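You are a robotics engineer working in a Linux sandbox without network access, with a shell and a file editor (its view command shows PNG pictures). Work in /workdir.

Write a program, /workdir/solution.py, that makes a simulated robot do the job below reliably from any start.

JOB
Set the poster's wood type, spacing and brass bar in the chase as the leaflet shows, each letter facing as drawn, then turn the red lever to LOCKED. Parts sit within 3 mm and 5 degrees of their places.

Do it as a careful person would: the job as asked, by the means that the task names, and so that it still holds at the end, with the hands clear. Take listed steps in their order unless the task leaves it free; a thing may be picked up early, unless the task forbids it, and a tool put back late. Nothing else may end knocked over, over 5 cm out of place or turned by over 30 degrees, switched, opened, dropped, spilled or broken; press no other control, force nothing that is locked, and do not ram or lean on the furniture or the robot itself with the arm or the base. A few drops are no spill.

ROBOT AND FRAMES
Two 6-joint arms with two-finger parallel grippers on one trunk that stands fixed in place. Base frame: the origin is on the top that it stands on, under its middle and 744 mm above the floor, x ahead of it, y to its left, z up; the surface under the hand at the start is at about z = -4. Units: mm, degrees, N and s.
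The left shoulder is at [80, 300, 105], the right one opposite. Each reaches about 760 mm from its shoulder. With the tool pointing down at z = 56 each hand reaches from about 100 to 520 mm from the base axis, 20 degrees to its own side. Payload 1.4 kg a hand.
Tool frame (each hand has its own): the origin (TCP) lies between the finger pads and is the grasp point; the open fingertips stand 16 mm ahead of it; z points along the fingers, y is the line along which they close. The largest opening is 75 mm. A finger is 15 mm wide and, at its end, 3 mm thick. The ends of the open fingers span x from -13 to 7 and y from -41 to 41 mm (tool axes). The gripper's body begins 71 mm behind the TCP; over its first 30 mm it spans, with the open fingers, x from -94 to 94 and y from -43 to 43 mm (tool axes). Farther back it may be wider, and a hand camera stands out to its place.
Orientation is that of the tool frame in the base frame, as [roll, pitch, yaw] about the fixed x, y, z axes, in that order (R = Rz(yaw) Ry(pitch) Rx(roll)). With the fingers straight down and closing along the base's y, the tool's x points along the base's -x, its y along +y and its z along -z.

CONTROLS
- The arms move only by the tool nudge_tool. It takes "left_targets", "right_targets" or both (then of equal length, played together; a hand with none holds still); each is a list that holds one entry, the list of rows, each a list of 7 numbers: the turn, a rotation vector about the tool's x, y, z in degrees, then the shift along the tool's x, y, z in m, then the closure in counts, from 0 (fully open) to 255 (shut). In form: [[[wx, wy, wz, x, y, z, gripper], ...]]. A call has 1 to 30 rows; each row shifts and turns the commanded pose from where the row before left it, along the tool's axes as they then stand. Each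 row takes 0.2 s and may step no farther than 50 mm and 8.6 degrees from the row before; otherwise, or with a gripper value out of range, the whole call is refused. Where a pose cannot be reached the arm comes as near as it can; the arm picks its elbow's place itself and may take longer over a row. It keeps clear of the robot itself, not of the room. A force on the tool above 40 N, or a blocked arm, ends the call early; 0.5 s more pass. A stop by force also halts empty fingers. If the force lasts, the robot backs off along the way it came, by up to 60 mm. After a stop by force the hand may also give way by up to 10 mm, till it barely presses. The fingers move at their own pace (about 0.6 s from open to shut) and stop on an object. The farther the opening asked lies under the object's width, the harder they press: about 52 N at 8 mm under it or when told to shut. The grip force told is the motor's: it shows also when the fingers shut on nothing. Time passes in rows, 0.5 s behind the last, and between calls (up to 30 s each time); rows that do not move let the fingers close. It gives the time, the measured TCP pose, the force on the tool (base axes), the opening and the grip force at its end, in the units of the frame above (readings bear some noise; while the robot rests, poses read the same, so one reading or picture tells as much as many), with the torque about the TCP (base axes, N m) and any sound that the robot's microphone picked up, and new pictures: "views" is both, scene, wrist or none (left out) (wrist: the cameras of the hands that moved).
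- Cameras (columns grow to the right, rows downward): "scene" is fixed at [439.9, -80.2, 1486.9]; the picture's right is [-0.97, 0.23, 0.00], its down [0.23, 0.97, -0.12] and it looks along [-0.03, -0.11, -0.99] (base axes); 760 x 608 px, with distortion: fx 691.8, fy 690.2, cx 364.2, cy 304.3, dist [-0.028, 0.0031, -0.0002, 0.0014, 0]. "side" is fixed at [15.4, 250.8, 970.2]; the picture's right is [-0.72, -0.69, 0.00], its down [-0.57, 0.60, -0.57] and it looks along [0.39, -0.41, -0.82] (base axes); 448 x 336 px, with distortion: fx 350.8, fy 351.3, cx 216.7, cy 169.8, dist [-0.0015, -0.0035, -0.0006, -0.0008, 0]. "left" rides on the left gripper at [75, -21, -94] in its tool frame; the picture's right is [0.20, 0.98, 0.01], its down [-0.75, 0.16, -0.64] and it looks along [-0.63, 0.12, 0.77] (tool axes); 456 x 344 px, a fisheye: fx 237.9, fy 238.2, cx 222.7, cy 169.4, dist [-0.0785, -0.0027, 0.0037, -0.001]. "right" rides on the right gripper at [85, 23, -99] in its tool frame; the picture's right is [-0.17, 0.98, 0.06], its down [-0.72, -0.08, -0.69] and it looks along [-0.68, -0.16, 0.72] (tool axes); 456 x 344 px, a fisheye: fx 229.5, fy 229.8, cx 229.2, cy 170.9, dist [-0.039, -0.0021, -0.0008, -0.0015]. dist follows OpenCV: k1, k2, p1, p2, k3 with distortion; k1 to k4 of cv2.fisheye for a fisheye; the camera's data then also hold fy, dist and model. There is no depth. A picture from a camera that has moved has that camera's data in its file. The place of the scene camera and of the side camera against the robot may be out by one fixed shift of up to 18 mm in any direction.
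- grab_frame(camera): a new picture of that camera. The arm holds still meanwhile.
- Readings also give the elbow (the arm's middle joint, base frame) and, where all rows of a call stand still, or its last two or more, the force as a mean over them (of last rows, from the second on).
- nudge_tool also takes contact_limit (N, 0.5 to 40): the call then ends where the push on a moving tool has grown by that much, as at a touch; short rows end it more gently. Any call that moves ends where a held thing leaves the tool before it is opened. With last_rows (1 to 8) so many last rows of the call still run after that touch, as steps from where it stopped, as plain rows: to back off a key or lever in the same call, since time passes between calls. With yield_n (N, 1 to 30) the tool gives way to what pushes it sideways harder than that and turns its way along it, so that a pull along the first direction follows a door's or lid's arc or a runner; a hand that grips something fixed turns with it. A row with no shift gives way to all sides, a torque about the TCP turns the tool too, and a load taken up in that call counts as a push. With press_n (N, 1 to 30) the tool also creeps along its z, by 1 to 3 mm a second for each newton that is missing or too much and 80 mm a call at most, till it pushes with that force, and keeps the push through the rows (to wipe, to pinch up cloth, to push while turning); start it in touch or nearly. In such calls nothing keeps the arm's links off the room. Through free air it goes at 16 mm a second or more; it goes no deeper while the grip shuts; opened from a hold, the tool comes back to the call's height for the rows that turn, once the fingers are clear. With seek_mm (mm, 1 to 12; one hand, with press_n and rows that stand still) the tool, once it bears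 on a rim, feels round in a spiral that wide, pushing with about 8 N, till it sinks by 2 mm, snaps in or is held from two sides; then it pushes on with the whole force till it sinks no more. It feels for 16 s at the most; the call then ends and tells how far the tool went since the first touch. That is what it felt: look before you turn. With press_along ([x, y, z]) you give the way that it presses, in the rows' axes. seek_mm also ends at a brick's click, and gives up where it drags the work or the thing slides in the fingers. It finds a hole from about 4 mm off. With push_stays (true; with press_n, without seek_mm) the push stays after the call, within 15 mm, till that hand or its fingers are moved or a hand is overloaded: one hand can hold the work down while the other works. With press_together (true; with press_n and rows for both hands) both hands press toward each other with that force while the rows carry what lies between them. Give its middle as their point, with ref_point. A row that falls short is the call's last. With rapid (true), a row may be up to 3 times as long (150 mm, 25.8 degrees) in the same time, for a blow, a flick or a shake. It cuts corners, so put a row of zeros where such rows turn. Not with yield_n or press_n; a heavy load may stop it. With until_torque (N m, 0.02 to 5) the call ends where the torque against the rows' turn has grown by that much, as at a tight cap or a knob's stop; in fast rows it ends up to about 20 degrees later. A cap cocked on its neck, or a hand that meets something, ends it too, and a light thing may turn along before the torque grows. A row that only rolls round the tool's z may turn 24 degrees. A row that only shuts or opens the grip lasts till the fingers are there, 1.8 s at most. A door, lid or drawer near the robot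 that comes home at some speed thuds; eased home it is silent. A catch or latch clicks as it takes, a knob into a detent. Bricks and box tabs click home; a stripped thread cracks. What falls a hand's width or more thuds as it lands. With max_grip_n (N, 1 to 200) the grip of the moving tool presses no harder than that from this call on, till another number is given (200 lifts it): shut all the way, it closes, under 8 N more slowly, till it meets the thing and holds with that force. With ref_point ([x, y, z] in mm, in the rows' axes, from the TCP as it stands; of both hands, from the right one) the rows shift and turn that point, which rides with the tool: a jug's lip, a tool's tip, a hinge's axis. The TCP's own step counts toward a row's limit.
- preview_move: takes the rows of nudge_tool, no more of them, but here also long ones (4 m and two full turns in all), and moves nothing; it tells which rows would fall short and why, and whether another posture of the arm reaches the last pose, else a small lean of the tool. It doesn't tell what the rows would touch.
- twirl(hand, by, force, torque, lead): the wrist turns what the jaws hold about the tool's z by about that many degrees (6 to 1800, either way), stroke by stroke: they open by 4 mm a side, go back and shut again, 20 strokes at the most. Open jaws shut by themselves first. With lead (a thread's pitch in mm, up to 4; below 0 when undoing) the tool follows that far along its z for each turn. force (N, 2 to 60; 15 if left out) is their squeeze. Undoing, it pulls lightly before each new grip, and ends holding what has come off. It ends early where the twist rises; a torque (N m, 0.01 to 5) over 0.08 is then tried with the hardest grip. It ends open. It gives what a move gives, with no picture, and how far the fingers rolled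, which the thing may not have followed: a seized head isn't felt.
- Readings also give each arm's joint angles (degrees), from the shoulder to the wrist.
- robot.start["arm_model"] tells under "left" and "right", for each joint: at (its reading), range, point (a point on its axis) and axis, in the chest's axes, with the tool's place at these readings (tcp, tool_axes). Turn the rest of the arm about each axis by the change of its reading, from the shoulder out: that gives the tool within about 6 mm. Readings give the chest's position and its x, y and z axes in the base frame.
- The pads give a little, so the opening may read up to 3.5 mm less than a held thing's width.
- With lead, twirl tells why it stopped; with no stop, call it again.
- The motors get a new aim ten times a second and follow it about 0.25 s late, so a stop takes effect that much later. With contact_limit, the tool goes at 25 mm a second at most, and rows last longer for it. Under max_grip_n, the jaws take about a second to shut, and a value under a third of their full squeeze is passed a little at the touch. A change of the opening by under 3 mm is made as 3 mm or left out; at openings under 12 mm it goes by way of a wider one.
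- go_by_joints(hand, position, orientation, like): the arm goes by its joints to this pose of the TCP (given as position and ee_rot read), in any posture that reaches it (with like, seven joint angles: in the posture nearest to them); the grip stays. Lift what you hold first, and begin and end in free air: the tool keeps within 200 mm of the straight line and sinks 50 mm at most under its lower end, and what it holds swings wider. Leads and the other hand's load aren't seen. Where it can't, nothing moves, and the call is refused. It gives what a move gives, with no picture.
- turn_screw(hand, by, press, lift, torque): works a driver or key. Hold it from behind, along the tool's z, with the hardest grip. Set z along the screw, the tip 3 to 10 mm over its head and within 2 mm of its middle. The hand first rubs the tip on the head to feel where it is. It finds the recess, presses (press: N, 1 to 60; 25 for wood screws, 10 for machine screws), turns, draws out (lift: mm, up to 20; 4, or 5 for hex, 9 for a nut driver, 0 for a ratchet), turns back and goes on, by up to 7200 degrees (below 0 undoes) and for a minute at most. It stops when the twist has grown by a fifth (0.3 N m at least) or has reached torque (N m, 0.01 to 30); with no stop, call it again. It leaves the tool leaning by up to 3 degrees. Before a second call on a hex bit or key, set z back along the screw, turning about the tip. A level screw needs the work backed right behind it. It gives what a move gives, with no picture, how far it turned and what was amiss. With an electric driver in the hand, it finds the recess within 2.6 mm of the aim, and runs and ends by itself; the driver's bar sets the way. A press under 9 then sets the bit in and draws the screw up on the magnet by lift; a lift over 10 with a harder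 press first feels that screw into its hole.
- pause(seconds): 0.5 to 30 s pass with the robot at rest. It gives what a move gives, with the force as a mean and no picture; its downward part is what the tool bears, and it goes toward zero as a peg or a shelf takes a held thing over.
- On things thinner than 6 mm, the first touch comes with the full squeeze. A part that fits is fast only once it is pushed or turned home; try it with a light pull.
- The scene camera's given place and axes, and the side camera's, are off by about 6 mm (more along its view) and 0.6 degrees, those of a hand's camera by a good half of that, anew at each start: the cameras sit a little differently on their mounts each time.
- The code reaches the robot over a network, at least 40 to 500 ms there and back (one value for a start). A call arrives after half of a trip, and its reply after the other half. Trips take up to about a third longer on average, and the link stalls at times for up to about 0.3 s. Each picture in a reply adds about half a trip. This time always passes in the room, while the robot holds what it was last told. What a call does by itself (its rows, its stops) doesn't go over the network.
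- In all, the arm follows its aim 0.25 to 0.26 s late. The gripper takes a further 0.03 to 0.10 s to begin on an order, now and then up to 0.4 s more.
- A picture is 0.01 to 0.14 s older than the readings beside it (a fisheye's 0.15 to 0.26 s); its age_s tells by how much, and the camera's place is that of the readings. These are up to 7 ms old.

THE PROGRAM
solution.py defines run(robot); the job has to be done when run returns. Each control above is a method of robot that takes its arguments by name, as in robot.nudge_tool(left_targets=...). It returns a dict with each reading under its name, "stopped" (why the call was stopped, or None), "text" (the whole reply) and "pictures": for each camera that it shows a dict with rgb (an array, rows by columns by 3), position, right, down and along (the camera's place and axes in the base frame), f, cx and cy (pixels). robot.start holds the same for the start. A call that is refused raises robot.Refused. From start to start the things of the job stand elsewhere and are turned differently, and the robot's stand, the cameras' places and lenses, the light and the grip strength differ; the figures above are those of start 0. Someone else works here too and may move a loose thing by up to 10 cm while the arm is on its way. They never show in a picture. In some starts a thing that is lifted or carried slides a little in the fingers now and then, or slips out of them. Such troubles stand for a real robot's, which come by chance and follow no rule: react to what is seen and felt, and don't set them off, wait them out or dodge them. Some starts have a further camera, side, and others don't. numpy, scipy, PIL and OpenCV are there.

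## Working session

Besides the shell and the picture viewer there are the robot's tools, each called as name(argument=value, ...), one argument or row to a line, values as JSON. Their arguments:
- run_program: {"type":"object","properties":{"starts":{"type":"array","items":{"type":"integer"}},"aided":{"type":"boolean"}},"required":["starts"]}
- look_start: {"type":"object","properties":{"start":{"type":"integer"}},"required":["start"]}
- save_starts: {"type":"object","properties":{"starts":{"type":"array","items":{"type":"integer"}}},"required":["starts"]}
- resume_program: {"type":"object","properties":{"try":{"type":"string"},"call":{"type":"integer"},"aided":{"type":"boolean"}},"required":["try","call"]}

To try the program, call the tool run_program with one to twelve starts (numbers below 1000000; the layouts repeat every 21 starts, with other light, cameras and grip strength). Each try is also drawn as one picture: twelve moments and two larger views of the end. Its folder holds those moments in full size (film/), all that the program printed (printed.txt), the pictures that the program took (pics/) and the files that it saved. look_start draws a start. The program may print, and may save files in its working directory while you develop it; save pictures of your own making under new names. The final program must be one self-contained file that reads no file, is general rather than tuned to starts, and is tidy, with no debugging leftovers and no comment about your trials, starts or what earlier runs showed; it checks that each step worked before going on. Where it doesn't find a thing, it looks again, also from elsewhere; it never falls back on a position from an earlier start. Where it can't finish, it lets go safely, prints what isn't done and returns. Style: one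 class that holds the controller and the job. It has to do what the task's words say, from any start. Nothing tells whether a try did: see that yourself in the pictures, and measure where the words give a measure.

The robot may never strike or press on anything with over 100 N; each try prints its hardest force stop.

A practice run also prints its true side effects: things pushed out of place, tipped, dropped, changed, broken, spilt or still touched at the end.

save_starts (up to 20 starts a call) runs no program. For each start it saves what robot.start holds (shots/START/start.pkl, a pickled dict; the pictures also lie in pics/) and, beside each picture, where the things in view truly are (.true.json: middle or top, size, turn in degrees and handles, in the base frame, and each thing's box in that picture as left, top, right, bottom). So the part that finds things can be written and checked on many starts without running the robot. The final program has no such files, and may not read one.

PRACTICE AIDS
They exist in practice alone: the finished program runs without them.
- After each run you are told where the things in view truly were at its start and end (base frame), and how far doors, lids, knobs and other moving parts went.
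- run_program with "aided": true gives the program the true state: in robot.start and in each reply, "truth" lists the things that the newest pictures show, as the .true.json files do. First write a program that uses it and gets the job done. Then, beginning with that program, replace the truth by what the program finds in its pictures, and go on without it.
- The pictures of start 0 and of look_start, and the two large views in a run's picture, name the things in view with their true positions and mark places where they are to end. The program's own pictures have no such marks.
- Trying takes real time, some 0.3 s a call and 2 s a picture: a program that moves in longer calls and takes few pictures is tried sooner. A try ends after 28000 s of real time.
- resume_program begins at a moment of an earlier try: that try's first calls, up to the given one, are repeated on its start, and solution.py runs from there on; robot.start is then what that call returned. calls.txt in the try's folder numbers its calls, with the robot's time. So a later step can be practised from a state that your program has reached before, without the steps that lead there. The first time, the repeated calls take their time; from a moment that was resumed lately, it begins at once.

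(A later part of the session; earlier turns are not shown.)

```bash
cd /workdir && sed -n 1,380p src/p6_job.py
```

```text
    def stance(self, spot, yaws, opening, margin=8, past=0):
        """An arm and a tool pose with the fingertips at a spot, or so far past it that the camera has it in plain
        view. The arm at work and its present turn come first, unless it would have to stretch."""
        options = []
        for arm, yaw, tilt in itertools.product(self.arms, yaws, TILTS):
            tool = shift(*spot) @ turn(z=yaw) @ shift(past) @ upright(tilt)
            swing = abs(wrap(yaw - yaw_of(self.tool(arm))))
            options.append((abs(tilt) / 10 + 2 * arm.parked + swing / 2 + self.stretch(arm, tool), arm, tool))
        for _, arm, tool in sorted(options, key=lambda option: option[0]):
            if self.reaches(arm, tool, opening, margin):
                arm.opening = opening
                return arm, tool
        raise RuntimeError('a place is out of reach')

    def stretch(self, arm, pose):
        return max(norm(self.from_foot(arm, pose[:3, 3])[:2]) - 410, 0) / 25

    def look_at(self, spot, yaws=()):
        """Takes a close picture of a spot, with the hand turned one of these ways if there is room for that."""
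        for turns, past in itertools.product((yaws, range(0, 360, 45)), (45, 10)):
            try:
                arm, tool = self.stance(at_height(spot[:2], 15), np.radians(turns), WIDEST, 15, past)
            except RuntimeError:
                continue
            self.travel(arm, shift(z=HOVER) @ tool)
            return arm, self.look(arm)
        raise RuntimeError('a place cannot be looked at')

    def inspect(self, arm, view, part):
        """Finds what a loose part is and how it lies against the hand, and what lies round it. Away from the
        chase, a small offset is taken for the arm's error."""
        sighted = norm(part.pose[:2, 3]) < 180 * self.scale and self.sight_chase(arm, view)
        others, family = self.low_things(part), next(family for family in FAMILIES if part.kind in family)
        own = screened(view, others, self.box(part))
        fits = [self.refit(view, part)] + identify(own, apply(part.pose, (0, 0, -self.box(part)[1][2])), 20, family)
        fits = [fit for fit in filter(None, fits)
                if fit.misfit < 0.35 and fit.hue_misfit < 1 and clearance(fit.pose[:3, 3], others) > 3]
        fit = max(fits, key=lambda fit: fit.gain, default=None)
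        if fit is None:
            self.shun(part)
            self.take_in(view)
            raise RuntimeError(f'the {part.kind} is not where it was')
        error = (part.pose - fit.pose)[:3, 3]
        fix = shift(z=error[2]) if sighted or norm(error[:2]) > 15 else shift(*error)
        part.kind, part.pose, part.sure = fit.kind, self.grounded(fix @ fit.pose, part), True
        arm.fix, view.pose = fix @ arm.fix, fix @ view.pose
        self.take_in(view, part)

    def search(self, kind):
        """Looks for a missing part, step by step: from above, at parts it may be taken for, over the whole table."""
        for swing in (120, 90, 140):
            yield self.survey(swing)
        kinds = [part.kind for part in self.parts()]
        spare = {kind for kind in kinds if kinds.count(kind) > sum(slot.kind == kind for slot in self.slots)}
        doubtful = [part for part in self.loose if (part.kind in spare or not part.sure)
                    and any({part.kind, kind} <= set(family) for family in FAMILIES)]
        for part in sorted(doubtful, key=lambda part: (part.kind not in spare, kind not in part.rivals)):
            with contextlib.suppress(RuntimeError):
                self.inspect(*self.look_at(part.pose[:3, 3]), part)
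            yield
        for spot in sorted(self.table_spots(130), key=norm):
            with contextlib.suppress(RuntimeError):
                self.take_in(self.look_at(spot)[1])
            yield

    def find(self, kind):
        for _ in itertools.chain([None], self.search(kind)):
            if self.stock(kind):
                return sorted(self.stock(kind), key=lambda part: (len(part.failed), norm(part.pose[:2, 3])))
        self.shunned = []
        raise RuntimeError(f'the {kind} is nowhere to be seen')

    # ------------------------------------------------------------ planning

    def lay_out(self):
        """The forme's slots. A line is built up from one wall, so that its wider end piece comes last."""
        far = INNER[0]
        for kinds in FORME:
            side = 1 if SIZE[kinds[0]][0] > SIZE[kinds[-1]][0] else -1
            edge, line = INNER[1], []
            for kind in kinds[::-side]:
                half = HALF[kind]
                pose = rescaled(shift(far - half[1], side * (edge - half[0]), half[2]) @ turn(z=-90 * DEG), self.scale)
                line.append(Record(kind=kind, pose=pose, side=side, before=line[-1] if line else None,
                                   last=len(line) == len(kinds) - 1, part=None, home=False))
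                edge -= 2 * half[0]
            far -= SIZE[kinds[0]][1]
            self.lines.append(line)
            self.slots += line

    def way_in(self, slot):
        """A part's poses on its way in: come down beside its place, moved up to its neighbour, and laid down.
        It is laid short of its slot, which leaves room for the far finger."""
        away = shift(y=-slot.side)[:3, 3]
        rest = shift(-4.2 if slot.kind == 'bar' else -SHORT * self.scale) @ slot.pose
        if SIZE[slot.kind][0] < 20:
            rest = shift(*11 * away) @ rest
            return shift(z=4) @ rest, shift(z=4) @ rest, rest
        if slot.kind in STRIPS:
            touch = shift(z=11 * self.scale) @ rest @ turn(y=-slot.side * 7 * DEG)
            return shift(-2.5, 9 * away[1], 5) @ touch, touch, rest
        touch = shift(z=WALL_TOP * self.scale + 2 if slot.last else 3) @ rest
        gap = (slot.before.part.pose - slot.before.pose)[:3, 3] @ away if slot.before else 0
        return shift(*(max(gap, 0) + 5) * away) @ touch, touch, rest

    def grips(self, part, skews=(0,)):
        """Ways to hold a part, the plain ones first. The seat is the part's pose in the tool's frame."""
        half, found = self.box(part)[1], []
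        tips = (10.5, 13.5) if part.kind in GLYPH else (5.5, 8.5)
        offsets = (0, 14, -14, 22, -22, 35, -35) if part.kind in STRIPS else (0, 3, -3, 6, -6, 10, -10)
        widest = 30 if part.kind in ROLLED else WIDEST - 8
        for side, skew, tilt, offset, tip in itertools.product(range(4), skews, TILTS, offsets, tips):
            width, length = 2 * half[1 - side % 2], half[side % 2]
            span = (width + 20 * abs(np.sin(skew * DEG))) / np.cos(skew * DEG)
            if span < widest and abs(offset) + max(width / 2 * abs(np.tan(skew * DEG)), 5) < length:
                tool = (turn(z=side * 90 * DEG) @ shift(offset, 0, tip * self.scale - half[2]) @ turn(z=skew * DEG)
                        @ upright(tilt))
                cost = abs(tilt / 10) ** 1.5 + 3 * abs(offset) / length + (tip - tips[0]) / 1.5 + abs(skew) / 3
                found.append(Record(seat=inv(tool), side=side, skew=skew, tilt=tilt, offset=offset, width=width,
                                    span=span, cost=cost))
        return sorted(found, key=lambda grip: grip.cost)

    @staticmethod
    def leeway(grip, pose, things):
        """How far each finger can stand off a part that lies among things; 0 if there is no room."""
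        tool = pose @ inv(grip.seat)
        return next((gap for gap in (8, 5, 3) if all(finger_clearance(tool, grip.span + k * gap, things) > gap / 3
                                                     for k in (2, 1))), 0)

    def ways_to_take(self, part, skews):
        """The arms and grips that can take a part from where it lies, best first."""
        things = [box for box in self.low_things(part) if box_distance(part.pose[:3, 3], box) < 160]
        grips, beyond = [], set()
        for grip in self.grips(part, skews):
            gap = self.leeway(grip, part.pose, things)
            grip.cost += (8 - gap) ** 2 / 6 + 2 * part.failed.count(grip.side)
            grip.opening = min(grip.span + 2 * gap, WIDEST)
            grips += [grip] * (gap > 0)
        for arm, grip in sorted(itertools.product(self.arms, grips), key=lambda way: way[1].cost + way[0].parked / 2):
            alike = (arm.hand, grip.side, grip.skew, grip.tilt, round(grip.seat[0, 3] / 14))
            if alike not in beyond and self.reaches(arm, part.pose @ inv(grip.seat), grip.opening):
                yield arm, grip
            else:
                beyond.add(alike)

    def admits(self, slot, arm, seat, gap=2):
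        """Whether a part that is held so can be brought to its slot."""
        if abs(seat[1, 1]) < 0.9:
            return False
        tools = [pose @ inv(seat) for pose in self.way_in(slot)]
        things = self.walls() + self.lever_boxes()
        if slot.before:
            things.append((slot.before.pose, HALF[slot.before.kind] * self.scale + (0, 30, 0)))
        opening = SIZE[slot.kind][1] * self.scale + 6
        return (all(finger_clearance(tool, opening, things) > gap for tool in tools)
                and all(self.reaches(arm, shift(z=tools[2][2, 3] - tool[2, 3]) @ tool, opening) for tool in tools[::2]))

    @staticmethod
    def seats(kind, seat):
        """The seat, and for a part that looks the same when turned round, that one too."""
        return [seat, seat @ turn(z=np.pi)][:1 + (kind in EITHER_WAY)]

    def table_spots(self, step):
        grid = np.stack(np.meshgrid(np.arange(-400, 400, step), np.arange(-700, 700, step)), -1).reshape(-1, 2)
        return grid[self.on_table(grid) > 50]

    def unhandiness(self, part, arms, spots):
        """How ill spots suit a part that these arms are to take: too near, far or far back, or cramped."""
        room = np.min([box_distance(spots, box) for box in self.low_things(part) + self.tall_things()], 0)
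        far = np.max([np.abs(norm(self.from_foot(arm, spots)[:, :2], axis=1) - 320) for arm in arms], 0)
        ahead = self.from_foot(arms[0], spots)[:, 0]
        return np.maximum(far, 80) + norm(spots, axis=1) / 5 - 2 * np.minimum(room, 70) - 2 * np.minimum(ahead, 60)

    def free_places(self, part, arms):
        """Poses on the bare table for a part, the handiest for these arms first."""
        half, things = self.box(part)[1], self.low_things(part) + self.tall_things()
        things.append((np.eye(4), at_height(INNER * self.scale, 20)))
        spots = at_height(self.places, half[2] - BED * self.scale)
        room = np.min([box_distance(spots, box) for box in things], 0)
        spots = spots[(room > half[1] + 18) & (self.from_foot(arms[0], spots)[:, 0] > BODY_ZONE + 10)]
        for spot in spots[np.argsort(self.unhandiness(part, arms, spots))[:25]]:
            for yaw in np.arange(12) * 30 * DEG:
                pose = shift(*spot) @ turn(z=yaw)
                outline = dense(box_corners((pose, half))[:4], 8)
                if clearance(outline, things) > 16 and self.on_table(outline).min() > 25:
                    yield pose

    def righting(self, part, arm, seat):
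        """A pose on the bare table from which a fallen letter tips onto its foot, or None. For that the hand has to
        take it leaning far over its face, which the camera must see, and to lay it down leaning the other way."""
        if seat[2, 0] > -0.5 or apply(inv(seat), arm.mount[:3, 3])[0] < 50:
            return None
        half, tipped = self.box(part)[1], turn(y=-RIGHTING)
        tipped = shift(z=np.abs(tipped[2, :3]) @ half - half[2]) @ tipped
        poses = (pose @ tipped for pose in self.free_places(part, [arm]))
        return next((pose for pose in poses if self.reaches(arm, pose @ inv(seat), WIDEST)), None)

    def plan(self, part, slot=None):
        """An arm and a grip to take a part with, and where to lay it if that grip can't bring it to the slot, or
        can't stand it up."""
        def serves(arm, seat):
            return self.righting(part, arm, seat) is not None if fallen else self.admits(slot, arm, seat)

        fallen = part.kind in FALLEN
        takes, sets = {}, {}
        for arm, grip in self.ways_to_take(part, (0,)):
            if takes and grip.cost > min(best.cost for _, best in takes.values()) + (9 if fallen else 4.5):
                break
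            takes.setdefault((arm.hand, grip.side), (arm, grip))
            if (slot or fallen) and any(serves(arm, seat) for seat in self.seats(part.kind, grip.seat)):
                return arm, grip, None
        takes = list(takes.values())
        for grip, arm in itertools.product(self.grips(part) if (slot or fallen) and takes else [], self.arms):
            if sets and grip.cost > min(best.cost for _, best in sets.values()) + 2:
                break
            if (arm.hand, grip.side) not in sets and serves(arm, grip.seat):
                sets[arm.hand, grip.side] = arm, grip
        pairs = itertools.product(takes, sets.values()) if slot or fallen else zip(takes, takes)
        for (arm, grip), (setter, hold) in sorted(pairs, key=lambda pair: pair[0][1].cost + pair[1][1].cost)[:12]:
            for pose in self.free_places(part, (arm, setter)):
                visits = [(arm, inv(grip.seat))] + [(setter, turn(z=a) @ inv(hold.seat)) for a in (-0.15, 0.15)]
                if all(self.reaches(visitor, pose @ tool, WIDEST, 4 if fallen else 12) for visitor, tool in visits):
                    return arm, grip, pose
        return None

    def plan_drag(self, part):
        """An arm, a grip that need not be square, and the step by which it slides a part to a handier place."""
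        half, things = self.box(part)[1], self.low_things(part)
        steps = at_height(list(itertools.product(range(-60, 61, 15), repeat=2)), 0)
        steps = steps[norm(steps, axis=1) > 20]
        outline = dense(box_corners((part.pose, half * (1, 1, 0.5)))[:4], 8)
        for arm, grip in itertools.islice(self.ways_to_take(part, (0, 12, -12, 24, -24, 36, -36)), 4):
            for step in steps[np.argsort(self.unhandiness(part, [arm], part.pose[:3, 3] + steps))]:
                way, tool = np.linspace(0, step, 6)[1:], part.pose @ inv(grip.seat)
                if (clearance(outline + way[:, None], things) > min(clearance(outline, things) - 1, 8)
                        and all(finger_clearance(shift(*to) @ tool, grip.span + 10, things) > 2 for to in way)
                        and self.on_table(outline + step).min() > 10
                        and self.reaches(arm, shift(*step) @ tool, grip.opening)):
                    return arm, grip, step
        return None

    def plan_shove(self, part):
        """An arm, the pose of its shut fingers beside a part, and the step that shoves it to a handier place."""
        (pose, half), things, options = self.box(part), self.low_things(part) + self.cards, []
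        outline = dense(box_corners((pose, half * (1, 1, 0.5)))[:4], 8)
        draws = self.random.uniform((-0.5, 45, -np.pi, -0.65, -0.65), (0.5, 85, np.pi, 0.65, 0.65), (3000, 5))
        for side, (askew, length, yaw, *slant) in enumerate(draws):
            track = pose @ turn(z=side * 90 * DEG + askew)
            tool = turn(*slant) @ turn(z=yaw) @ upright(0)
            x, y, z = apply(tool, finger_points(0)).reshape(-1, 3).T
            low, lead = z < z.min() + 7, x[z < z.min() + 2 * half[2] - 4].max()
            face = min(np.roll(half[:2], side) / (np.cos(askew), abs(np.sin(askew))))
            tool = track @ shift(-face - lead - 10, -y[low].mean(), 4 - half[2] - z.min()) @ tool
            options.append((30 * (norm(slant) + abs(askew)) + 3 * (lead - x[low].max()), tool, length * track[:3, 0]))
        ends = pose[:3, 3] + 0.85 * np.array([step for _, _, step in options])
        options = [(cost + ill, arm, tool, step) for arm in self.arms
                   for ill, (cost, tool, step) in zip(self.unhandiness(part, [arm], ends), options)]
        for _, arm, tool, step in sorted(options, key=lambda option: option[0])[:3000]:
            way = np.linspace(0, step, 9)[1:]
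            if (clearance(outline + way[:, None], things) > min(clearance(outline, things) - 1, 6)
                    and finger_clearance(tool, 0, things + [(pose, half)]) > 4
                    and self.on_table(outline + step).min() > 20
                    and all(finger_clearance(shift(*to) @ tool, 0, things) > 3 for to in way)
                    and all(self.reaches(arm, stop, 0, 10) for stop in (tool, shift(*step) @ tool))):
                return arm, inv(pose) @ tool, step
        return None

    # ------------------------------------------------------------ handling

    def rise(self, arm, height=HOVER):
        """Lifts the hand until the fingers and their load are at a height: straight up, where it can."""
        for _ in range(3):
            lowest = self.room(arm, arm.q, [])[1]
            if lowest < height - 7:
                tool = shift(z=height - lowest) @ self.tool(arm)
                out = arm.base[:3, :2] @ self.from_foot(arm, tool[:3, 3])[:2]
                ends = (shift(*aside * out / norm(out)) @ tool for aside in (0, -10, 10, -25, 25))
                reachable = (end for end in ends if self.solve(arm, shift(z=8) @ end, arm.q, 0) is not None)
                self.line(arm, next(reachable, tool))

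    def touch_down(self, arm):
        """Lowers the hand until it or its load bears on something."""
        goal = self.tool(arm)
        for _ in range(30):
            goal[2, 3] = self.tool(arm)[2, 3] - 8
            self.line(arm, goal, pace=2, force=(0, 0, 0))
            if self.tool(arm)[2, 3] - goal[2, 3] > 6:
                break
        self.relax(arm)

    def approach(self, arm, part, hold, opening):
        """Brings the hand over a part and makes sure that it lies as planned; hold is the tool's pose against it."""
        kind, planned, arm.opening = part.kind, part.pose, opening
        self.travel(arm, shift(z=HOVER) @ planned @ hold)
        self.inspect(arm, self.look(arm), part)
        part.pose = min(self.seats(part.kind, part.pose), key=lambda pose: norm(between(planned, pose)[3:]))
        moved = between(planned, part.pose)
        if part.kind != kind or norm(moved[:3]) > 10 or norm(moved[3:]) > 12 * DEG:
            raise RuntimeError(f'the {kind} does not lie as it seemed to')
        return part.pose @ hold

    def shove(self, part, arm, hold, step):
        part.failed.append(None)
        tool = self.approach(arm, part, hold, 0)
        if finger_clearance(tool, 0, self.low_things()) < 2:
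            raise RuntimeError(f'there is no room beside the {part.kind}')
        self.settle(arm, shift(z=24) @ tool, within=2)
        self.settle(arm, tool, within=2)
        self.forget(part)
        self.line(arm, shift(*step) @ tool, pace=5, force=(0, 0, 0))
        self.line(arm, shift(*0.85 * step) @ tool)
        self.rise(arm, HOVER + 8)
        self.take_in(self.look(arm))

    def drag(self, part, arm, grip, step):
        place = shift(*step) @ part.pose
        self.pick(arm, part, grip)
        self.line(arm, shift(z=1.5) @ place @ inv(part.seat), pace=5, force=(0, 0, 0))
        self.let_go(arm, place, 6)

    def pick(self, arm, part, grip):
        part.failed.append(grip.side)
        kind, tool = part.kind, self.approach(arm, part, inv(grip.seat), grip.opening)
        gap = self.leeway(grip, part.pose, self.low_things(part))
        if not gap:
            raise RuntimeError(f'there is no room beside the {kind}')
        arm.opening = min(grip.opening, grip.span + 2 * gap)
        self.settle(arm, shift(z=18) @ tool, within=gap / 3)
        if kind in ROLLED:
            self.touch_down(arm)
            felt = apply(self.tool(arm), finger_points(arm.width))[..., 2].min()
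            arm.fix = shift(z=box_corners(self.box(part))[:, 2].min() - felt) @ arm.fix
        self.settle(arm, tool)
        self.grip(arm, 0)
        misses = np.abs(arm.width + 0.65 - 2 * self.box(part)[1])
        if kind == 'wide' and not grip.skew and misses[grip.side % 2] < 1.5:
            part.pose = part.pose @ turn(z=90 * DEG)
            raise RuntimeError('the wide block lies the other way round')
        if kind in OTHER_SIDE and not grip.skew and misses[2] < 1.1:
            self.roll_over(part)
            raise RuntimeError(f'the {kind} lies on another side')
        if not grip.width - 3.5 < arm.width < grip.span + 2:
            raise RuntimeError(f'the fingers did not close on the {kind}')
        moved = between(inv(grip.seat), inv(part.pose) @ self.tool(arm)) * (1, 0, 1, 0, 1, 0)
        part.seat, part.width, part.failed = inv(twist(moved)) @ grip.seat, grip.width, []
        arm.load = part
        self.forget(part)

    def plain_ground(self, arm, tool):
        """A pose near this one from which the hand's camera sees the load against bare ground."""
        outline = dense(box_corners((tool @ arm.load.seat, self.box(arm.load)[1] + 5)), 3)
        way = outline - (tool @ arm.mount)[:3, 3]
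        ground = np.vstack([outline + way * (z - outline[:, 2:]) / np.minimum(way[:, 2:], -1) for z in (0, 15)])
        steps = at_height(list(itertools.product(range(-135, 46, 15), range(-90, 91, 15))), 0)
        things = self.low_things() + self.cards
        clutter = (np.min([box_distance(ground + steps[:, None], box) for box in things], 0) < 4).mean(1)
        for step in steps[np.argsort(norm(steps, axis=1) + 900 * clutter)]:
            if self.reaches(arm, shift(*step[:2], -HOVER) @ tool, arm.load.width, 12):
                return shift(*step) @ tool
        return tool

    def sight_load(self, arm, view):
        """Finds whether the part has clearly slid in the fingers, and how far. The bar mirrors the fingers too much
        for that, and is left to touch."""
        part, tool = arm.load, self.tool(arm)
        if part.kind in ('bar', *ROLLED):
            return
        sigma = np.r_[np.abs(part.seat[:3, :3].T) @ (5, 0.5, 0.5), np.abs(part.seat[:3, :3].T) @ (0.003, 0.06, 0.003)]
        fit = fit_part(view, part.kind, tool @ part.seat, sigma, (3, 3, 2, 1.5, 1, 0.7, 0.7, 0.7))
        sigma = np.repeat((0.3, 0.005), 3) * (3 if part.kind in SPACERS else 1)
        unmoved = fit_part(view, part.kind, tool @ part.seat, sigma, (1, 0.7, 0.7))
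        if fit and unmoved and fit.misfit < min(0.2, 0.65 * unmoved.misfit):
            slid = between(inv(part.seat), inv(fit.pose) @ tool) * (1, 0, 1, 0, 1, 0)
            if norm(slid[:3]) > 3.5 or norm(slid[3:]) > 6 * DEG:
                part.seat = inv(twist(slid)) @ part.seat

    def let_go(self, arm, rest, gap):
        """Opens the fingers from a part that is down, and lifts the hand."""
        part = arm.load
        self.relax(arm)
```

```bash
cd /workdir && sed -n 380,750p src/p6_job.py; cat src/p9_tail.py
```

```text
        self.relax(arm)
        part.pose = rest
        part.pose, arm.load = self.grounded(self.tool(arm) @ part.seat, part), None
        self.loose.append(part)
        self.grip(arm, min(arm.width + 1 + 2 * gap, WIDEST))
        self.rise(arm, HOVER + 8)

    def put_down(self, arm, rest):
        part = arm.load
        self.travel(arm, shift(z=HOVER) @ rest @ inv(part.seat))
        self.sight_load(arm, self.look(arm))
        try:
            self.settle(arm, shift(z=8) @ rest @ inv(part.seat), within=3)
        except RuntimeError:
            self.places = self.places[norm(self.places - rest[:2, 3], axis=1) > 70]
            raise
        self.line(arm, shift(z=-7) @ rest @ inv(part.seat), pace=2, force=(0, 0, 0))
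        self.let_go(arm, rest, 7)

    def stand_up(self, arm, grip):
        part, place = arm.load, self.righting(arm.load, arm, grip.seat)
        if place is None:
            raise RuntimeError(f'there is no place to stand the {part.kind} up')
        self.put_down(arm, place)
        part.kind = FALLEN[part.kind]
        part.pose[2, 3] = (HALF[part.kind][2] - BED) * self.scale
        self.inspect(*self.look_at(part.pose[:3, 3]), part)

    def lay_aside(self, arm):
        hold = inv(arm.load.seat)
        for place in self.free_places(arm.load, [arm]):
            if self.reaches(arm, place @ hold, WIDEST):
                return self.put_down(arm, place)
        raise RuntimeError(f'there is no place to lay the {arm.load.kind}')

    def meeting(self, giver, taker, grip):
        """A pose in mid-air for a hand whose load lay on its side; the other hand's pose against it, at right
        angles; and the righted load's seat in that hand."""
        part, options, things = giver.load, [], self.tall_things()
        across, along = giver.base[:3, 1] * np.sign(taker.chain.point[0, 1]), turn(z=-grip.side * 90 * DEG)
        for ahead, yaw, sense in itertools.product((220, 260, 300), np.arange(36) * 10 * DEG, (1, -1)):
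            pose = giver.base @ shift(ahead, 0, 110) @ turn(z=yaw) @ turn(x=-sense * 45 * DEG) @ along
            beside = shift(grip.offset - 38) @ turn(z=np.pi) if part.kind in STRIPS else turn(z=-sense * 90 * DEG)
            hold = shift(z=-grip.width / 2) @ beside @ upright(0)
            give, take = pose @ inv(part.seat), pose @ inv(along) @ turn(x=sense * 90 * DEG) @ hold
            stops = ((arm, self.solve(arm, tool @ shift(z=back), margin=8 * DEG))
                     for arm, tool in ((giver, give), (taker, take)) for back in (0, -60))
            facing = give[:3, 2] @ across
            if facing > 0.4 and all(q is not None and self.room(arm, q, things)[0] > 20 for arm, q in stops):
                options.append((facing, give, inv(give) @ take, inv(hold) @ along))
        if not options:
            raise RuntimeError('there is no room for the hands to meet')
        return max(options, key=lambda option: option[0])[1:]

    def hand_over(self, giver, grip):
        """Rights a plain part that lay on its side: the other hand takes it from its true top and lays it down."""
        part, taker = giver.load, next(arm for arm in self.arms if arm is not giver)
        give, apart, seat = self.meeting(giver, taker, grip)
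        self.travel(giver, give)
        take, width = self.tool(giver) @ apart, SIZE[ROLLED[part.kind]][1] * self.scale
        taker.opening = min(width + 36, WIDEST)
        self.swing_to(taker, take @ shift(z=-60))
        try:
            self.settle(taker, take, within=2)
            self.grip(taker, 0)
            if abs(taker.width - width) < 2.5:
                part.kind, part.seat, part.width, giver.load, taker.load = ROLLED[part.kind], seat, width, None, part
        finally:
            empty, full = (taker, giver) if giver.load else (giver, taker)
            self.grip(empty, min(empty.width + 24, WIDEST))
            self.line(empty, self.tool(empty) @ shift(z=-60))
        self.lay_aside(full)

    def height(self, arm):
        """How far the highest corner of the load's foot is over the bed."""
        return box_corners((self.tool(arm) @ arm.load.seat, self.box(arm.load)[1]))[:4, 2].max()

    def squeeze_in(self, arm, slot, entry, touch, rest):
        """Slides a line's last piece off the top of the wall into the gap, with a wiggle if it hangs."""
        hold = inv(arm.load.seat)
        for push, wiggle in ((3, (0,)), (4, (2, -2, 0)), (5, (-3, 3, 0))):
            self.line(arm, entry @ hold, pace=3, force=(0, 0, 0))
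            for angle in wiggle:
                self.line(arm, touch @ turn(z=angle * DEG) @ hold, pace=2, force=(0, push * slot.side, 0))
            self.line(arm, shift(z=-5) @ rest @ hold, pace=2, force=(0, 2.5 * slot.side, 0))
            if self.height(arm) < 4.5:
                return
            self.line(arm, shift(z=4) @ touch @ hold, force=(0, 0, 0))

    def insert(self, arm, slot):
        """Lays the held part in the chase, up against its neighbour."""
        part, (entry, touch, rest) = arm.load, self.way_in(slot)
        part.seat = max(self.seats(part.kind, part.seat), key=lambda seat: sum(
            self.admits(slot, arm, seat, gap) for gap in (-1, 1.5)))
        self.travel(arm, self.plain_ground(arm, shift(z=HOVER + rest[2, 3] - entry[2, 3]) @ entry @ inv(part.seat)))
        view, seat = self.look(arm), part.seat
        self.sight_chase(arm, view)
        self.sight_load(arm, view)
        if part.seat is not seat and not self.admits(slot, arm, part.seat, -1):
            raise RuntimeError(f'the {part.kind} has slid too far in the fingers')
        hold, sideways = inv(part.seat), slot.side * (entry[1, 3] != touch[1, 3])
        self.settle(arm, shift(z=34 + rest[2, 3] - entry[2, 3]) @ entry @ hold, within=2)
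        self.settle(arm, entry @ hold, within=1.2 if slot.last else 1.5)
        if slot.last and slot.before:
            self.squeeze_in(arm, slot, shift(z=-6) @ entry, shift(z=-6) @ touch, rest)
        else:
            if part.kind in STRIPS:
                self.line(arm, shift(z=-5) @ entry @ hold, pace=3, force=(0, 0, 0))
            if sideways:
                self.line(arm, touch @ hold, pace=2, force=(0, 3 * sideways, 0))
            self.line(arm, shift(z=-5) @ rest @ hold, pace=2, force=(0, 1.5 * sideways, 0))
        if self.height(arm) > (4.5 if slot.last else 7):
            raise RuntimeError(f'the {part.kind} does not go down')
        self.let_go(arm, rest, 4)
        slot.part = self.loose.pop()
        if sideways and slot.before:
            slot.before.part.pose[1, 3] = slot.before.pose[1, 3]
        if slot.last and part.kind not in GLYPH:
            above = self.tool(arm)
            for side in (-slot.side, slot.side)[:2 - bool(slot.before)]:
                self.sweep(slot, side)
            self.travel(arm, above)
        arm.opening = WIDEST
        self.check(arm, self.look(arm), [slot])

    def sight_slots(self, arm, view, slots):
        """Sees where the parts of these slots lie; gives the first slot whose part seems to be missing."""
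        sighted, view.doubt = self.sight_chase(arm, view), 0.5
        for slot in slots:
            fit = self.refit(view, slot.part)
            if fit and fit.shown > 0.5 and fit.misfit < 0.3:
                slot.part.pose = self.grounded(fit.pose, slot.part)
            elif sighted and fit and fit.shown > 0.6 and fit.misfit > 0.6:
                return slot
        return None

    def check(self, arm, view, slots):
        """Makes sure of the parts in these slots. From one that is missing on, they have to be set anew."""
        missing = self.sight_slots(arm, view, slots)
        for yaws in ((0, 30, 60), (-45, -75, 180)):
            missing = missing and self.sight_slots(*self.look_at(missing.part.pose[:3, 3], yaws), [missing])
        if missing:
            slots = list(itertools.dropwhile(lambda slot: slot is not missing, slots))
            self.loose += [slot.part for slot in slots[1:]]
            for slot in slots:
                slot.part, slot.home = None, False
            self.take_in(view)
            raise RuntimeError(f'the {missing.kind} is not in its place')

    def carry(self, parts, slot=None):
        """Carries one of these parts to the slot or to a handier place; tells whether any could be taken."""
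        for part in parts:
            plan = len(part.failed) < 3 and self.plan(part, slot)
            if plan:
                arm, grip, place = plan
                self.pick(arm, part, grip)
                self.rise(arm)
                if part.kind in ROLLED:
                    self.hand_over(arm, grip)
                elif place is not None:
                    self.put_down(arm, place)
                elif part.kind in FALLEN:
                    self.stand_up(arm, grip)
                else:
                    self.insert(arm, slot)
                return True
        return False

    def make_room(self, part):
        """Carries a part's nearest neighbour away; tells whether there was one to take."""
        middle = part.pose[:3, 3]
        near = [other for other in self.loose if other is not part and box_distance(middle, self.box(other)) < 90]
        if near:
            self.places = self.places[norm(self.places - middle[:2], axis=1) > 160]
        return self.carry(sorted(near, key=lambda other: box_distance(middle, self.box(other))))

    def slide(self, part):
        """Drags or shoves a part, or makes room first if that would not help; tells whether there was a way."""
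        means, middle = [(self.plan_drag, self.drag), (self.plan_shove, self.shove)], part.pose[:3, 3]
        cramped = any(norm(self.from_foot(arm, middle)[:2]) < BODY_ZONE for arm in self.arms)
        for planner, action in means[::-1] if (cramped + len(part.failed) // 2) % 2 else means:
            plan = planner(part)
            if plan:
                arm, hold, step = plan
                now, then = self.unhandiness(part, [arm], np.array([middle, middle + step]))
                if then < now - 15 or not self.make_room(part):
                    action(part, arm, hold, step)
                return True
        return False

    def move(self, parts, slot=None):
        """Brings one of these parts to the slot, or else a step nearer to it."""
        part = parts[0]
        if self.carry(parts, slot) or any(map(self.slide, parts)) or part.sure and self.make_room(part):
            return
        part.failed.append(None)
        if len(part.failed) > 2:
            self.shun(part)
        else:
            self.inspect(*self.look_at(part.pose[:3, 3]), part)
        raise RuntimeError(f'the {part.kind} cannot be taken')

    def poise(self, arm, tool):
        """Brings the shut fingertips down to a pose in or by the chase, from just over the type."""
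        up = shift(z=22 * self.scale + 9 - apply(tool, finger_points(0))[..., 2].min())
        way = between(self.tool(arm), up @ tool)
        if norm(way[:3]) > 90 or norm(way[3:]) > 25 * DEG:
            self.travel(arm, shift(z=HOVER) @ tool)
        self.settle(arm, up @ tool, within=3.5)
        self.settle(arm, tool, within=3)
        return up

    def sweep(self, slot, side):
        """Runs the fingertips in over a side wall, just above a low part: an end that lies on the wall slides off."""
        part, step = slot.part, shift(y=-side * 42)
        spot = np.array([part.pose[0, 3], side * (INNER[1] * self.scale + 26), 2 * self.box(part)[1][2] + 5])
        if clearance(spot, [self.box(other) for other in self.loose]) < 10:
            return
        arm, tool = self.stance(spot, (np.pi / 2, -np.pi / 2), 0)
        self.poise(arm, tool)
        self.line(arm, step @ tool, pace=4, force=(0, 0, 0))
        if norm(apply(self.tool(arm), PAD) - apply(step @ tool, PAD)) > 10:
            self.loose.append(part)
            slot.part = None
            raise RuntimeError(f'the {part.kind} is caught on the wall')
        self.rise(arm)

    def push(self, slot, across):
        """Pushes a part toward the far wall with the shut fingertips, which feel where it comes to rest."""
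        part, half, edge = slot.part, self.box(slot.part)[1], INNER[1] * self.scale - 13
        spot = np.array([part.pose[0, 3] - half[1] - 10, np.clip(part.pose[1, 3] + across, -edge, edge), 6])
        if clearance(np.linspace(spot, spot + (20, 0, 0), 5), self.lever_boxes()[1:]) < 12:
            spot[2] = CAM_TOP * self.scale + 3.5
        arm, tool = self.stance(spot, (np.pi / 2, -np.pi / 2), 0)
        up = self.poise(arm, tool)
        length = slot.pose[0, 3] - half[1] - 2 - spot[0]
        self.line(arm, shift(length) @ tool, pace=4, force=(4, 0, 0))
        gone = (apply(self.tool(arm), PAD) - apply(tool, PAD))[0]
        if gone < length + 6:
            part.pose[0, 3] = slot.pose[0, 3] + min(gone - length, 0)
            gone -= 6
            self.line(arm, shift(gone) @ tool, pace=3)
        self.line(arm, shift(gone) @ up @ tool)

    def push_home(self, line):
        for slot in line:
            for across in () if slot.home else (35, -35) if slot.kind in STRIPS else (0,):
                self.push(slot, across * self.scale)
        self.check(*self.look_at(line[0].pose[:3, 3] * (1, 0, 0), (0, 30, -30, 180)), line)
        for slot in line:
            if not self.lies_square(slot):
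                self.sight_slots(*self.look_at(slot.pose[:3, 3], self.random.uniform(0, 360, 2)), [slot])
            slot.home = self.lies_square(slot)

    @staticmethod
    def lies_square(slot):
        miss = between(slot.pose, slot.part.pose)
        return abs(miss[1]) < 3.5 and abs(wrap(miss[5], np.pi)) < 5 * DEG

    def sight_lever(self):
        arm, view = self.look_at(apply(self.lever_pose(self.lever), (20 * self.scale, 0, 0)))
        self.sight_chase(arm, view, 3)
        angles = np.arange(90, 275) * DEG
        spokes = np.linspace(16, 32, 9)[:, None, None] * np.c_[np.cos(angles), np.sin(angles)]
        rgb = sample(view.image, pixels(view, at_height(PIVOT + spokes, LEVER_TOP - 4) * self.scale))
        red = ((rgb[..., 0] - rgb[..., 1]) / (rgb.sum(2) + 0.1)).mean(0)
        if red.max() < 0.08:
            raise RuntimeError('the lever is not in sight')
        self.lever = np.average(angles, weights=np.maximum(red - red.max() / 2, 0))

    def turn_lever(self):
        """Grips the lever and turns it toward LOCKED, harder where it resists, as far as its stop."""
        self.sight_lever()
        angles, best = np.arange(self.lever, LOCKED + 20 * DEG, 10 * DEG), (1, None, None)
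        for tilt, arm, side in itertools.product(TILTS, self.arms, (np.pi, 0)):
            hold = shift(26 * self.scale, 0, 10.5 * self.scale) @ turn(z=side) @ upright(tilt)
            span = len(list(itertools.takewhile(lambda a: self.reaches(arm, self.lever_pose(a) @ hold, 22), angles)))
            best = max(best, (span, arm, hold), key=lambda option: option[0])
        span, arm, hold = best
        if arm is None:
            raise RuntimeError('the lever is out of reach')
        tool = self.lever_pose(self.lever) @ hold
        arm.opening = 22
        self.travel(arm, shift(z=HOVER) @ tool)
        self.settle(arm, shift(z=15) @ tool, within=2.5)
        self.settle(arm, tool)
        self.grip(arm, 0)
        effort = 0
        while effort <= (3 if self.lever > LOCKED - 8 * DEG else 12) and self.lever < angles[span - 1] - 5 * DEG:
            before, goal = self.lever, min(self.lever + 15 * DEG, angles[span - 1])
            self.line(arm, self.lever_pose(goal) @ hold, force=effort * self.lever_pose(before)[:3, 1],
                      torque=(0, 0, 25 * effort))
            pad = apply(self.tool(arm) @ inv(hold), (26 * self.scale, 0, 14 * self.scale))[:2] - PIVOT * self.scale
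            self.lever = np.arctan2(pad[1], pad[0]) % (2 * np.pi)
            effort += 3 * (self.lever - before < 3 * DEG)
        self.relax(arm)
        self.grip(arm, 22)
        self.rise(arm)
        self.sight_lever()
        self.locked = self.lever > LOCKED - (6 if effort > 3 else 2) * DEG

    # ----------------------------------------------------------------- job

    def recover(self):
        """Gets the hands empty and up after a step that went wrong."""
        for arm in self.arms:
            if arm.parked:
                continue
            self.relax(arm)
            lost = arm.load and arm.width < arm.load.width - 6
            if lost:
                self.dropped.add(ROLLED.get(arm.load.kind, arm.load.kind))
                arm.load = None
            if not arm.load and arm.opening == 0 and arm.width > 3:
                self.grip(arm, min(arm.width + 10, WIDEST))
            self.rise(arm)
            if arm.load:
                self.lay_aside(arm)
            if lost:
                self.survey()

    def next_step(self):
        strays = [part for part in self.loose
                  if part.kind in RIGHTED or (np.abs(part.pose[:2, 3]) < INNER * self.scale).all()]
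        if strays:
            return self.move(strays)
        for line in self.lines:
            for slot in line:
                if not slot.part:
                    return self.move(self.find(slot.kind), slot)
            if not all(slot.home for slot in line):
                return self.push_home(line)
        return self.turn_lever()

    def progress(self):
        return sum(bool(slot.part) + slot.home for slot in self.slots)

    def work(self):
        best, tries, trouble = 0, 0, None
        while not self.locked:
            try:
                if trouble:
                    self.recover()
                trouble = None
                self.next_step()
            except (RuntimeError, self.robot.Refused) as error:
                trouble = error
            best, tries = (self.progress(), 0) if self.progress() > best else (best, tries + 1)
            if tries > 19:
                raise RuntimeError(trouble or 'a step does not succeed')

    def run(self):
        try:
            self.find_workplace()
            self.lay_out()
            self.survey()
            self.work()
        except (RuntimeError, self.robot.Refused) as error:
            undone = ', '.join(slot.kind for slot in self.slots if not slot.home) if self.slots else 'all parts'
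            print(f'Stopped: {error}. Not set: {undone or "none"}. The lever is not locked.')
        with contextlib.suppress(RuntimeError, self.robot.Refused):
            self.recover()
        for arm in self.arms:
            with contextlib.suppress(RuntimeError, self.robot.Refused):
                if arm.load:
                    self.touch_down(arm)
                    self.let_go(arm, arm.load.pose, 7)
                self.park(arm)


def run(robot):
    Typesetter(robot).run()
```

```bash
cd /workdir && cat old/src_036/p*.py > solution.py && python3 chk.py 1; cat chk.py | head -30; cat t_nov.py; cat t_tum.py; cat mkdrops.py; cat dev.py
```

```text
unused ['evidence', 'resting_poses', '__init__']
long []
import ast,sys,glob,builtins
src=''.join(open(f).read() for f in sorted(glob.glob('/workdir/src/p*.py'))); t=ast.parse(src); F={};M={}
for n in t.body:
    if isinstance(n,ast.FunctionDef): F[n.name]=n
    if isinstance(n,ast.ClassDef): M={m.name:m for m in n.body if isinstance(m,ast.FunctionDef)}
attrs={n.attr for n in ast.walk(t) if isinstance(n,ast.Attribute) and isinstance(n.ctx,ast.Store) and getattr(n.value,'id','')=='self'}
for c in ast.walk(t):
    if isinstance(c,ast.Attribute) and getattr(c.value,'id','')=='self' and c.attr not in M and c.attr not in attrs: print(c.lineno,'no attr',c.attr)
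    if not isinstance(c,ast.Call): continue
    f=F.get(getattr(c.func,'id',None)); own=0
    if isinstance(c.func,ast.Attribute) and getattr(c.func.value,'id','')=='self': f=M.get(c.func.attr); own=f and not f.decorator_list
    if not f or any(isinstance(a,ast.Starred) for a in c.args): continue
    names=[a.arg for a in f.args.args][int(own):]; need=names[:len(names)-len(f.args.defaults)]; kw={k.arg for k in c.keywords}
    if set(need[len(c.args):])-kw or (len(c.args)>len(names) and not f.args.vararg) or kw-{None}-set(names+[a.arg for a in f.args.kwonlyargs]): print(c.lineno,'arity',f.name)
G={n.id for s in t.body if not isinstance(s,(ast.FunctionDef,ast.ClassDef)) for n in ast.walk(s) if isinstance(n,ast.Name) and isinstance(n.ctx,ast.Store)}
I={a.asname or a.name for s in t.body if isinstance(s,(ast.Import,ast.ImportFrom)) for a in s.names}
used={n.id for n in ast.walk(t) if isinstance(n,ast.Name) and isinstance(n.ctx,ast.Load)}|{n.attr for n in ast.walk(t) if isinstance(n,ast.Attribute)}
for f in list(F.values())+list(M.values()):
    st={n.id for n in ast.walk(f) if isinstance(n,ast.Name) and isinstance(n.ctx,ast.Store)}; ld={n.id for n in ast.walk(f) if isinstance(n,ast.Name) and isinstance(n.ctx,ast.Load)}
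    loc=st|{n.arg for n in ast.walk(f) if isinstance(n,ast.arg)}|{n.name for n in ast.walk(f) if isinstance(n,(ast.FunctionDef,ast.ExceptHandler))}
    u=ld-loc-G-I-set(F)-set(dir(builtins))-{'Typesetter'}
    if u: print(f.name,'undefined',u)
    if len(sys.argv)>1 and st-ld-{'_'}: print(f.name,'unused',st-ld-{'_'})
if len(sys.argv)>1:
    print('unused',[n for n in [*G,*I,*F,*M] if n not in used]); print('long',[i+1 for i,l in enumerate(src.split('\n')) if len(l)>120])
from lib import *
from PIL import Image
def drop(n):
    r=pickle.load(open(f'/tmp/drop{n}.pkl','rb')); d=Off(); vars(d).update(r.d); r.d=d; return r
if __name__=='__main__':
  ims=[]
  for n in range(0,96,3):
    try: r=drop(n)
    except: break
    v=r.v; now=np.log(v.rgb+20)
    nov=np.min([norm(blur(now-np.log(h+20.),1),axis=2) for h in r.hist],0)
    c=pixels(v,at_height(r.spot,0)).astype(int); cr=lambda a: cv2.resize(cv2.getRectSubPix(a.astype(np.uint8),(90,90),(float(c[0]),float(c[1]))),None,fx=2,fy=2)
    a=cr(v.rgb); text(a,f'{n} {r.kind}',(3,12),(255,0,0)); ims.append(np.hstack([a,cr(np.dstack([np.clip(nov*700,0,255)]*3))]))
  while len(ims)%4: ims.append(ims[0]*0)
  Image.fromarray(np.vstack([np.hstack(ims[k:k+4]) for k in range(0,len(ims),4)])).save('v/a.png')
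from t_nov import *
import sys,time
NAME={'narrow':'narrow spacing block','wide':'wide spacing block','reglet':'reglet strip',**{k:'poster letter '+k.lower() for k in GLYPH}}
def truth(r):
    d=r.d; T=d.arms[0].base.copy(); tr=[t for t in r.truth]
    for it in range(3):
        A,B=[],[]
        for p in d.parts():
            c=[apply(T,t['centre']) for t in tr if t['name']==NAME.get(p.kind)]
            if c:
                c=min(c,key=lambda c:norm((c-p.pose[:3,3])[:2]))
                if norm((c-p.pose[:3,3])[:2])<(45,12,5)[it]: A.append(c);B.append(p.pose[:3,3])
        A,B=np.array(A),np.array(B); R=Rotation.align_vectors(B-B.mean(0),A-A.mean(0))[0].as_matrix(); T=frame(R,B.mean(0)-R@A.mean(0))@T
    return T
def setup(r):
    """truth of the dropped part; earlier drops are added as clutter from the truth"""
    d=r.d; T=truth(r); V=runlog(r.run)[2]; k=[k for k in range(r.i) if V[k][1]=='scene']
    old=[t for j in k for t in reply(r.run,V[j][0])['truth']]
    c=[(min(norm(np.subtract(t['centre'],o['centre'])) for o in old if o['name']==t['name']),t) for t in r.truth if t['name']==NAME.get(r.kind) and any(o['name']==t['name'] for o in old)]
    c=[x for x in c if x[0]>8]
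    if not c: return None
    t=max(c,key=lambda x:x[0])[1]; return apply(T,t['centre']),t.get('tilt',0)
if __name__=='__main__':
    out={}
    for n in range(55):
        r=drop(n); out[n]=setup(r); print(n,r.run[-3:],r.kind,len(r.views),[v.sighted for v in r.views],out[n] and ('%.0f away z %.0f tilt %s'%(norm(out[n][0][:2]-r.spot),out[n][0][2],out[n][1])))
    pickle.dump(out,open('/tmp/droptruth.pkl','wb'))
from t_x import *
import re
D=[]
for f in sorted(glob.glob('runs/037_*/log.txt')):
    run=f.split('/')[1]; log=open(f).read(); start,C,V=runlog(run)
    for block in log.split(' DROP ')[1:]:
        w=block.split('\n')[0].split(); i=int(w[-1]); kind=' '.join(w[:-3]); spot=np.array(w[-3:-1],float)
        d,v=sceneview(run,i)
        hist=[reply(run,V[k][0])['pictures']['scene']['rgb'] for k in range(i) if V[k][1]=='scene']
        views=[]
        for ok,k in re.findall(r'CLOSE (\w+) (\d+)',block):
            c=state(run,int(k))[2]; c.sighted=ok=='True'; views.append(c)
        pickle.dump(Record(run=run,i=i,kind=kind,spot=spot,d={k:x for k,x in vars(d).items() if k not in('robot','reading')},v=v,hist=hist,views=views,truth=reply(run,V[i][0]).get('truth')),open(f'/tmp/drop{len(D)}.pkl','wb')); D.append(kind)
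print(len(D),D); print(reply(run,V[i][0]).get('truth')[:2] if isinstance(reply(run,V[i][0]).get('truth'),list) else str(reply(run,V[i][0]).get('truth'))[:600])


# ===================== development hooks (not part of the final program)
import pickle, time, traceback
DEBUG = None; T0 = time.time()
np.set_printoptions(suppress=True, linewidth=200, precision=2)
LOG = open('log.txt', 'w'); VIEWS = []; CALLS = []
def say(*a): print(len(CALLS), *a, file=LOG, flush=True)
def P(T): return '(%.1f %.1f %.1f y%.1f t%.1f)' % (*T[:3, 3], yaw_of(T) / DEG, np.arccos(min(abs(T[2, 2]), 1)) / DEG)
class Tap:
    def __init__(s, r): s.r = r; s.start = r.start; s.Refused = r.Refused; s.t = 0
    def __getattr__(s, n):
        def f(**k):
            if time.time() - T0 > 4000: raise SystemError('dev time limit')
            t = time.time(); out = getattr(s.r, n)(**k); s.t += time.time() - t
            CALLS.append((n, k, out)); return out
        return f
def snapshot(s):
    return pickle.dumps({k: v for k, v in vars(s).items() if k not in ('robot', 'reading') and not callable(v)})
_fe = fit_edges
def fit_edges(view, camera, edges, sigma, reaches):
    f = _fe(view, camera, edges, sigma, reaches); d = between(camera, f.pose)
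    say('   edges', edges.__name__, f.hits, '%.2f' % f.share, d[:3], d[3:] / DEG); return f
class Dev(Typesetter):
    def send(s, arm, poses, views='none'):
        g = arm.goal
        try: super().send(arm, poses, views)
        finally: say('      mv', arm.hand[0], len(poses), 'T' if s.touching else '', P(s.tool(arm)), s.tool(arm)[:3, 3] - s.posture(arm, g)[0][:3, 3], 'dq', (arm.q - g) / DEG, 'bias [] e%.0f' % (arm.q[2] / DEG), 'w', arm.width, s.reading[arm.hand + '_ft_force'], s.reading['stopped'] or '', *[l for l in s.reading['text'].split('\n') if not l.startswith(('left_', 'right_', 'chest', 't:', 'left joints', 'right joints', 'truth'))]); s.touching = True
    touching = True
    def follow(s, arm, path, touching=False):
        s.touching = touching; super().follow(arm, path, touching)
    def look(s, arm):
        v = super().look(arm); VIEWS.append((len(CALLS), arm.hand, snapshot(s))); say('  look', len(VIEWS) - 1, arm.hand); return v
    def overhead(s, pose):
        v = super().overhead(pose); VIEWS.append((len(CALLS), 'scene', snapshot(s))); say('  look', len(VIEWS) - 1, 'scene'); return v
    def calibrate(s, arm, d):
        super().calibrate(arm, d); say('  cal', arm.hand, len(arm.sightings), arm.errors[:3], arm.errors[3:] / DEG, '%.4f' % s.scale)
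    def take_in(s, view, *a, **k):
        old = list(s.loose); r = super().take_in(view, *a, **k)
        say('  take_in', len(s.loose), 'gone', *[p.kind + P(p.pose) for p in old if not any(p is o for o in s.loose)], 'new', *[p.kind + P(p.pose) for p in s.loose if not any(p is o for o in old)]); return r
    def refit(s, view, part):
        f = super().refit(view, part); say('   refit', part.kind, F(f, part.pose)); return f
    def inspect(s, arm, view, part):
        super().inspect(arm, view, part); say(' INSPECT', part.kind, P(part.pose), 'fix', s.tool(arm)[:3, 3] - (inv(arm.fix) @ s.tool(arm))[:3, 3])
    def plan(s, part, slot=None):
        t = time.time(); r = super().plan(part, slot)
        say('PLAN', part.kind, P(part.pose), r and (r[0].hand, r[1].side, r[1].skew, r[1].tilt, '%.1f' % r[1].cost, r[1].seat[:3, 3], r[2] is not None and P(r[2])), '%.1fs' % (time.time() - t), 't', s.reading['t']); return r
    def plan_shove(s, part):
        t = time.time(); r = super().plan_shove(part)
        say('SHOVE', part.kind, P(part.pose), r and (r[0].hand, s.from_foot(r[0], part.pose[:3, 3]), P(part.pose @ r[1]), r[2]), '%.1fs' % (time.time() - t)); return r
    def plan_drag(s, part):
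        t = time.time(); r = super().plan_drag(part)
        say('DRAG', part.kind, P(part.pose), r and (r[0].hand, r[1].side, r[1].skew, r[1].tilt, r[2]), '%.1fs' % (time.time() - t)); return r
    def next_step(s):
        try: super().next_step()
        except Exception as e: say('TROUBLE', e); raise
    def recover(s):
        try: super().recover()
        except Exception as e: say('TROUBLE in recover', e); raise
    def hand_over(s, arm, g):
        say('HANDOVER', arm.load.kind, g.offset, g.tilt, arm.width); super().hand_over(arm, g)
    def sight_lever(s):
        super().sight_lever(); say('SEEN', s.lever / DEG)
    def make_room(s, part):
        say('ROOM', part.kind); return super().make_room(part)
    def sight_load(s, arm, view):
        seat = arm.load.seat
        try: return super().sight_load(arm, view)
        finally: say(' LOAD' if seat is arm.load.seat else ' SLID', arm.load.kind, between(seat, arm.load.seat) / (1, 1, 1, DEG, DEG, DEG), 'w %.1f' % (arm.width - arm.load.width))
    def let_go(s, arm, rest, *a):
        d = between(rest, s.tool(arm) @ arm.load.seat); say(' DOWN', arm.load.kind, d[:3], d[3:] / DEG); super().let_go(arm, rest, *a)
    def push(s, slot, *a):
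        s.felt = None; super().push(slot, *a); say(' PUSHED', slot.kind, '%.1f' % (s.felt[0] - slot.pose[0, 3] + s.box(slot.part)[1][1] + 2), 'z %.1f' % s.felt[2])
    def line(s, arm, tool, **k):
        super().line(arm, tool, **k)
        if k.get('force') is not None: s.felt = apply(s.tool(arm), PAD); s.felt[2] -= apply(tool, PAD)[2]
def F(f, T):
    if f is None: return 'none'
    d = between(T, f.pose); return '%s %s mis %.2f hue %.2f shown %.2f %s' % (d[:3], d[3:] / DEG, f.misfit, f.hue_misfit, f.shown, 'ok' if plausible(f) else 'BAD')
_fp, LAST = fit_part, [None]
def fit_part(*a, **k):
    LAST[0] = _fp(*a, **k); return LAST[0]
def run(robot):
    t = time.time(); tap = Tap(robot); d = Dev(tap)
    try: job(d)
    except Exception: say(traceback.format_exc()); print(traceback.format_exc()[-600:])
    say('time %.0f in calls %.0f sim %s' % (time.time() - t, tap.t, d.reading['t']))
    for n, k, out in CALLS:
        for p in out.get('pictures', {}).values(): p['rgb'] = cv2.imencode('.png', p['rgb'])[1]
    pickle.dump((robot.start, CALLS, VIEWS), open('log.pkl', 'wb'))
def job(d): d.run()
```

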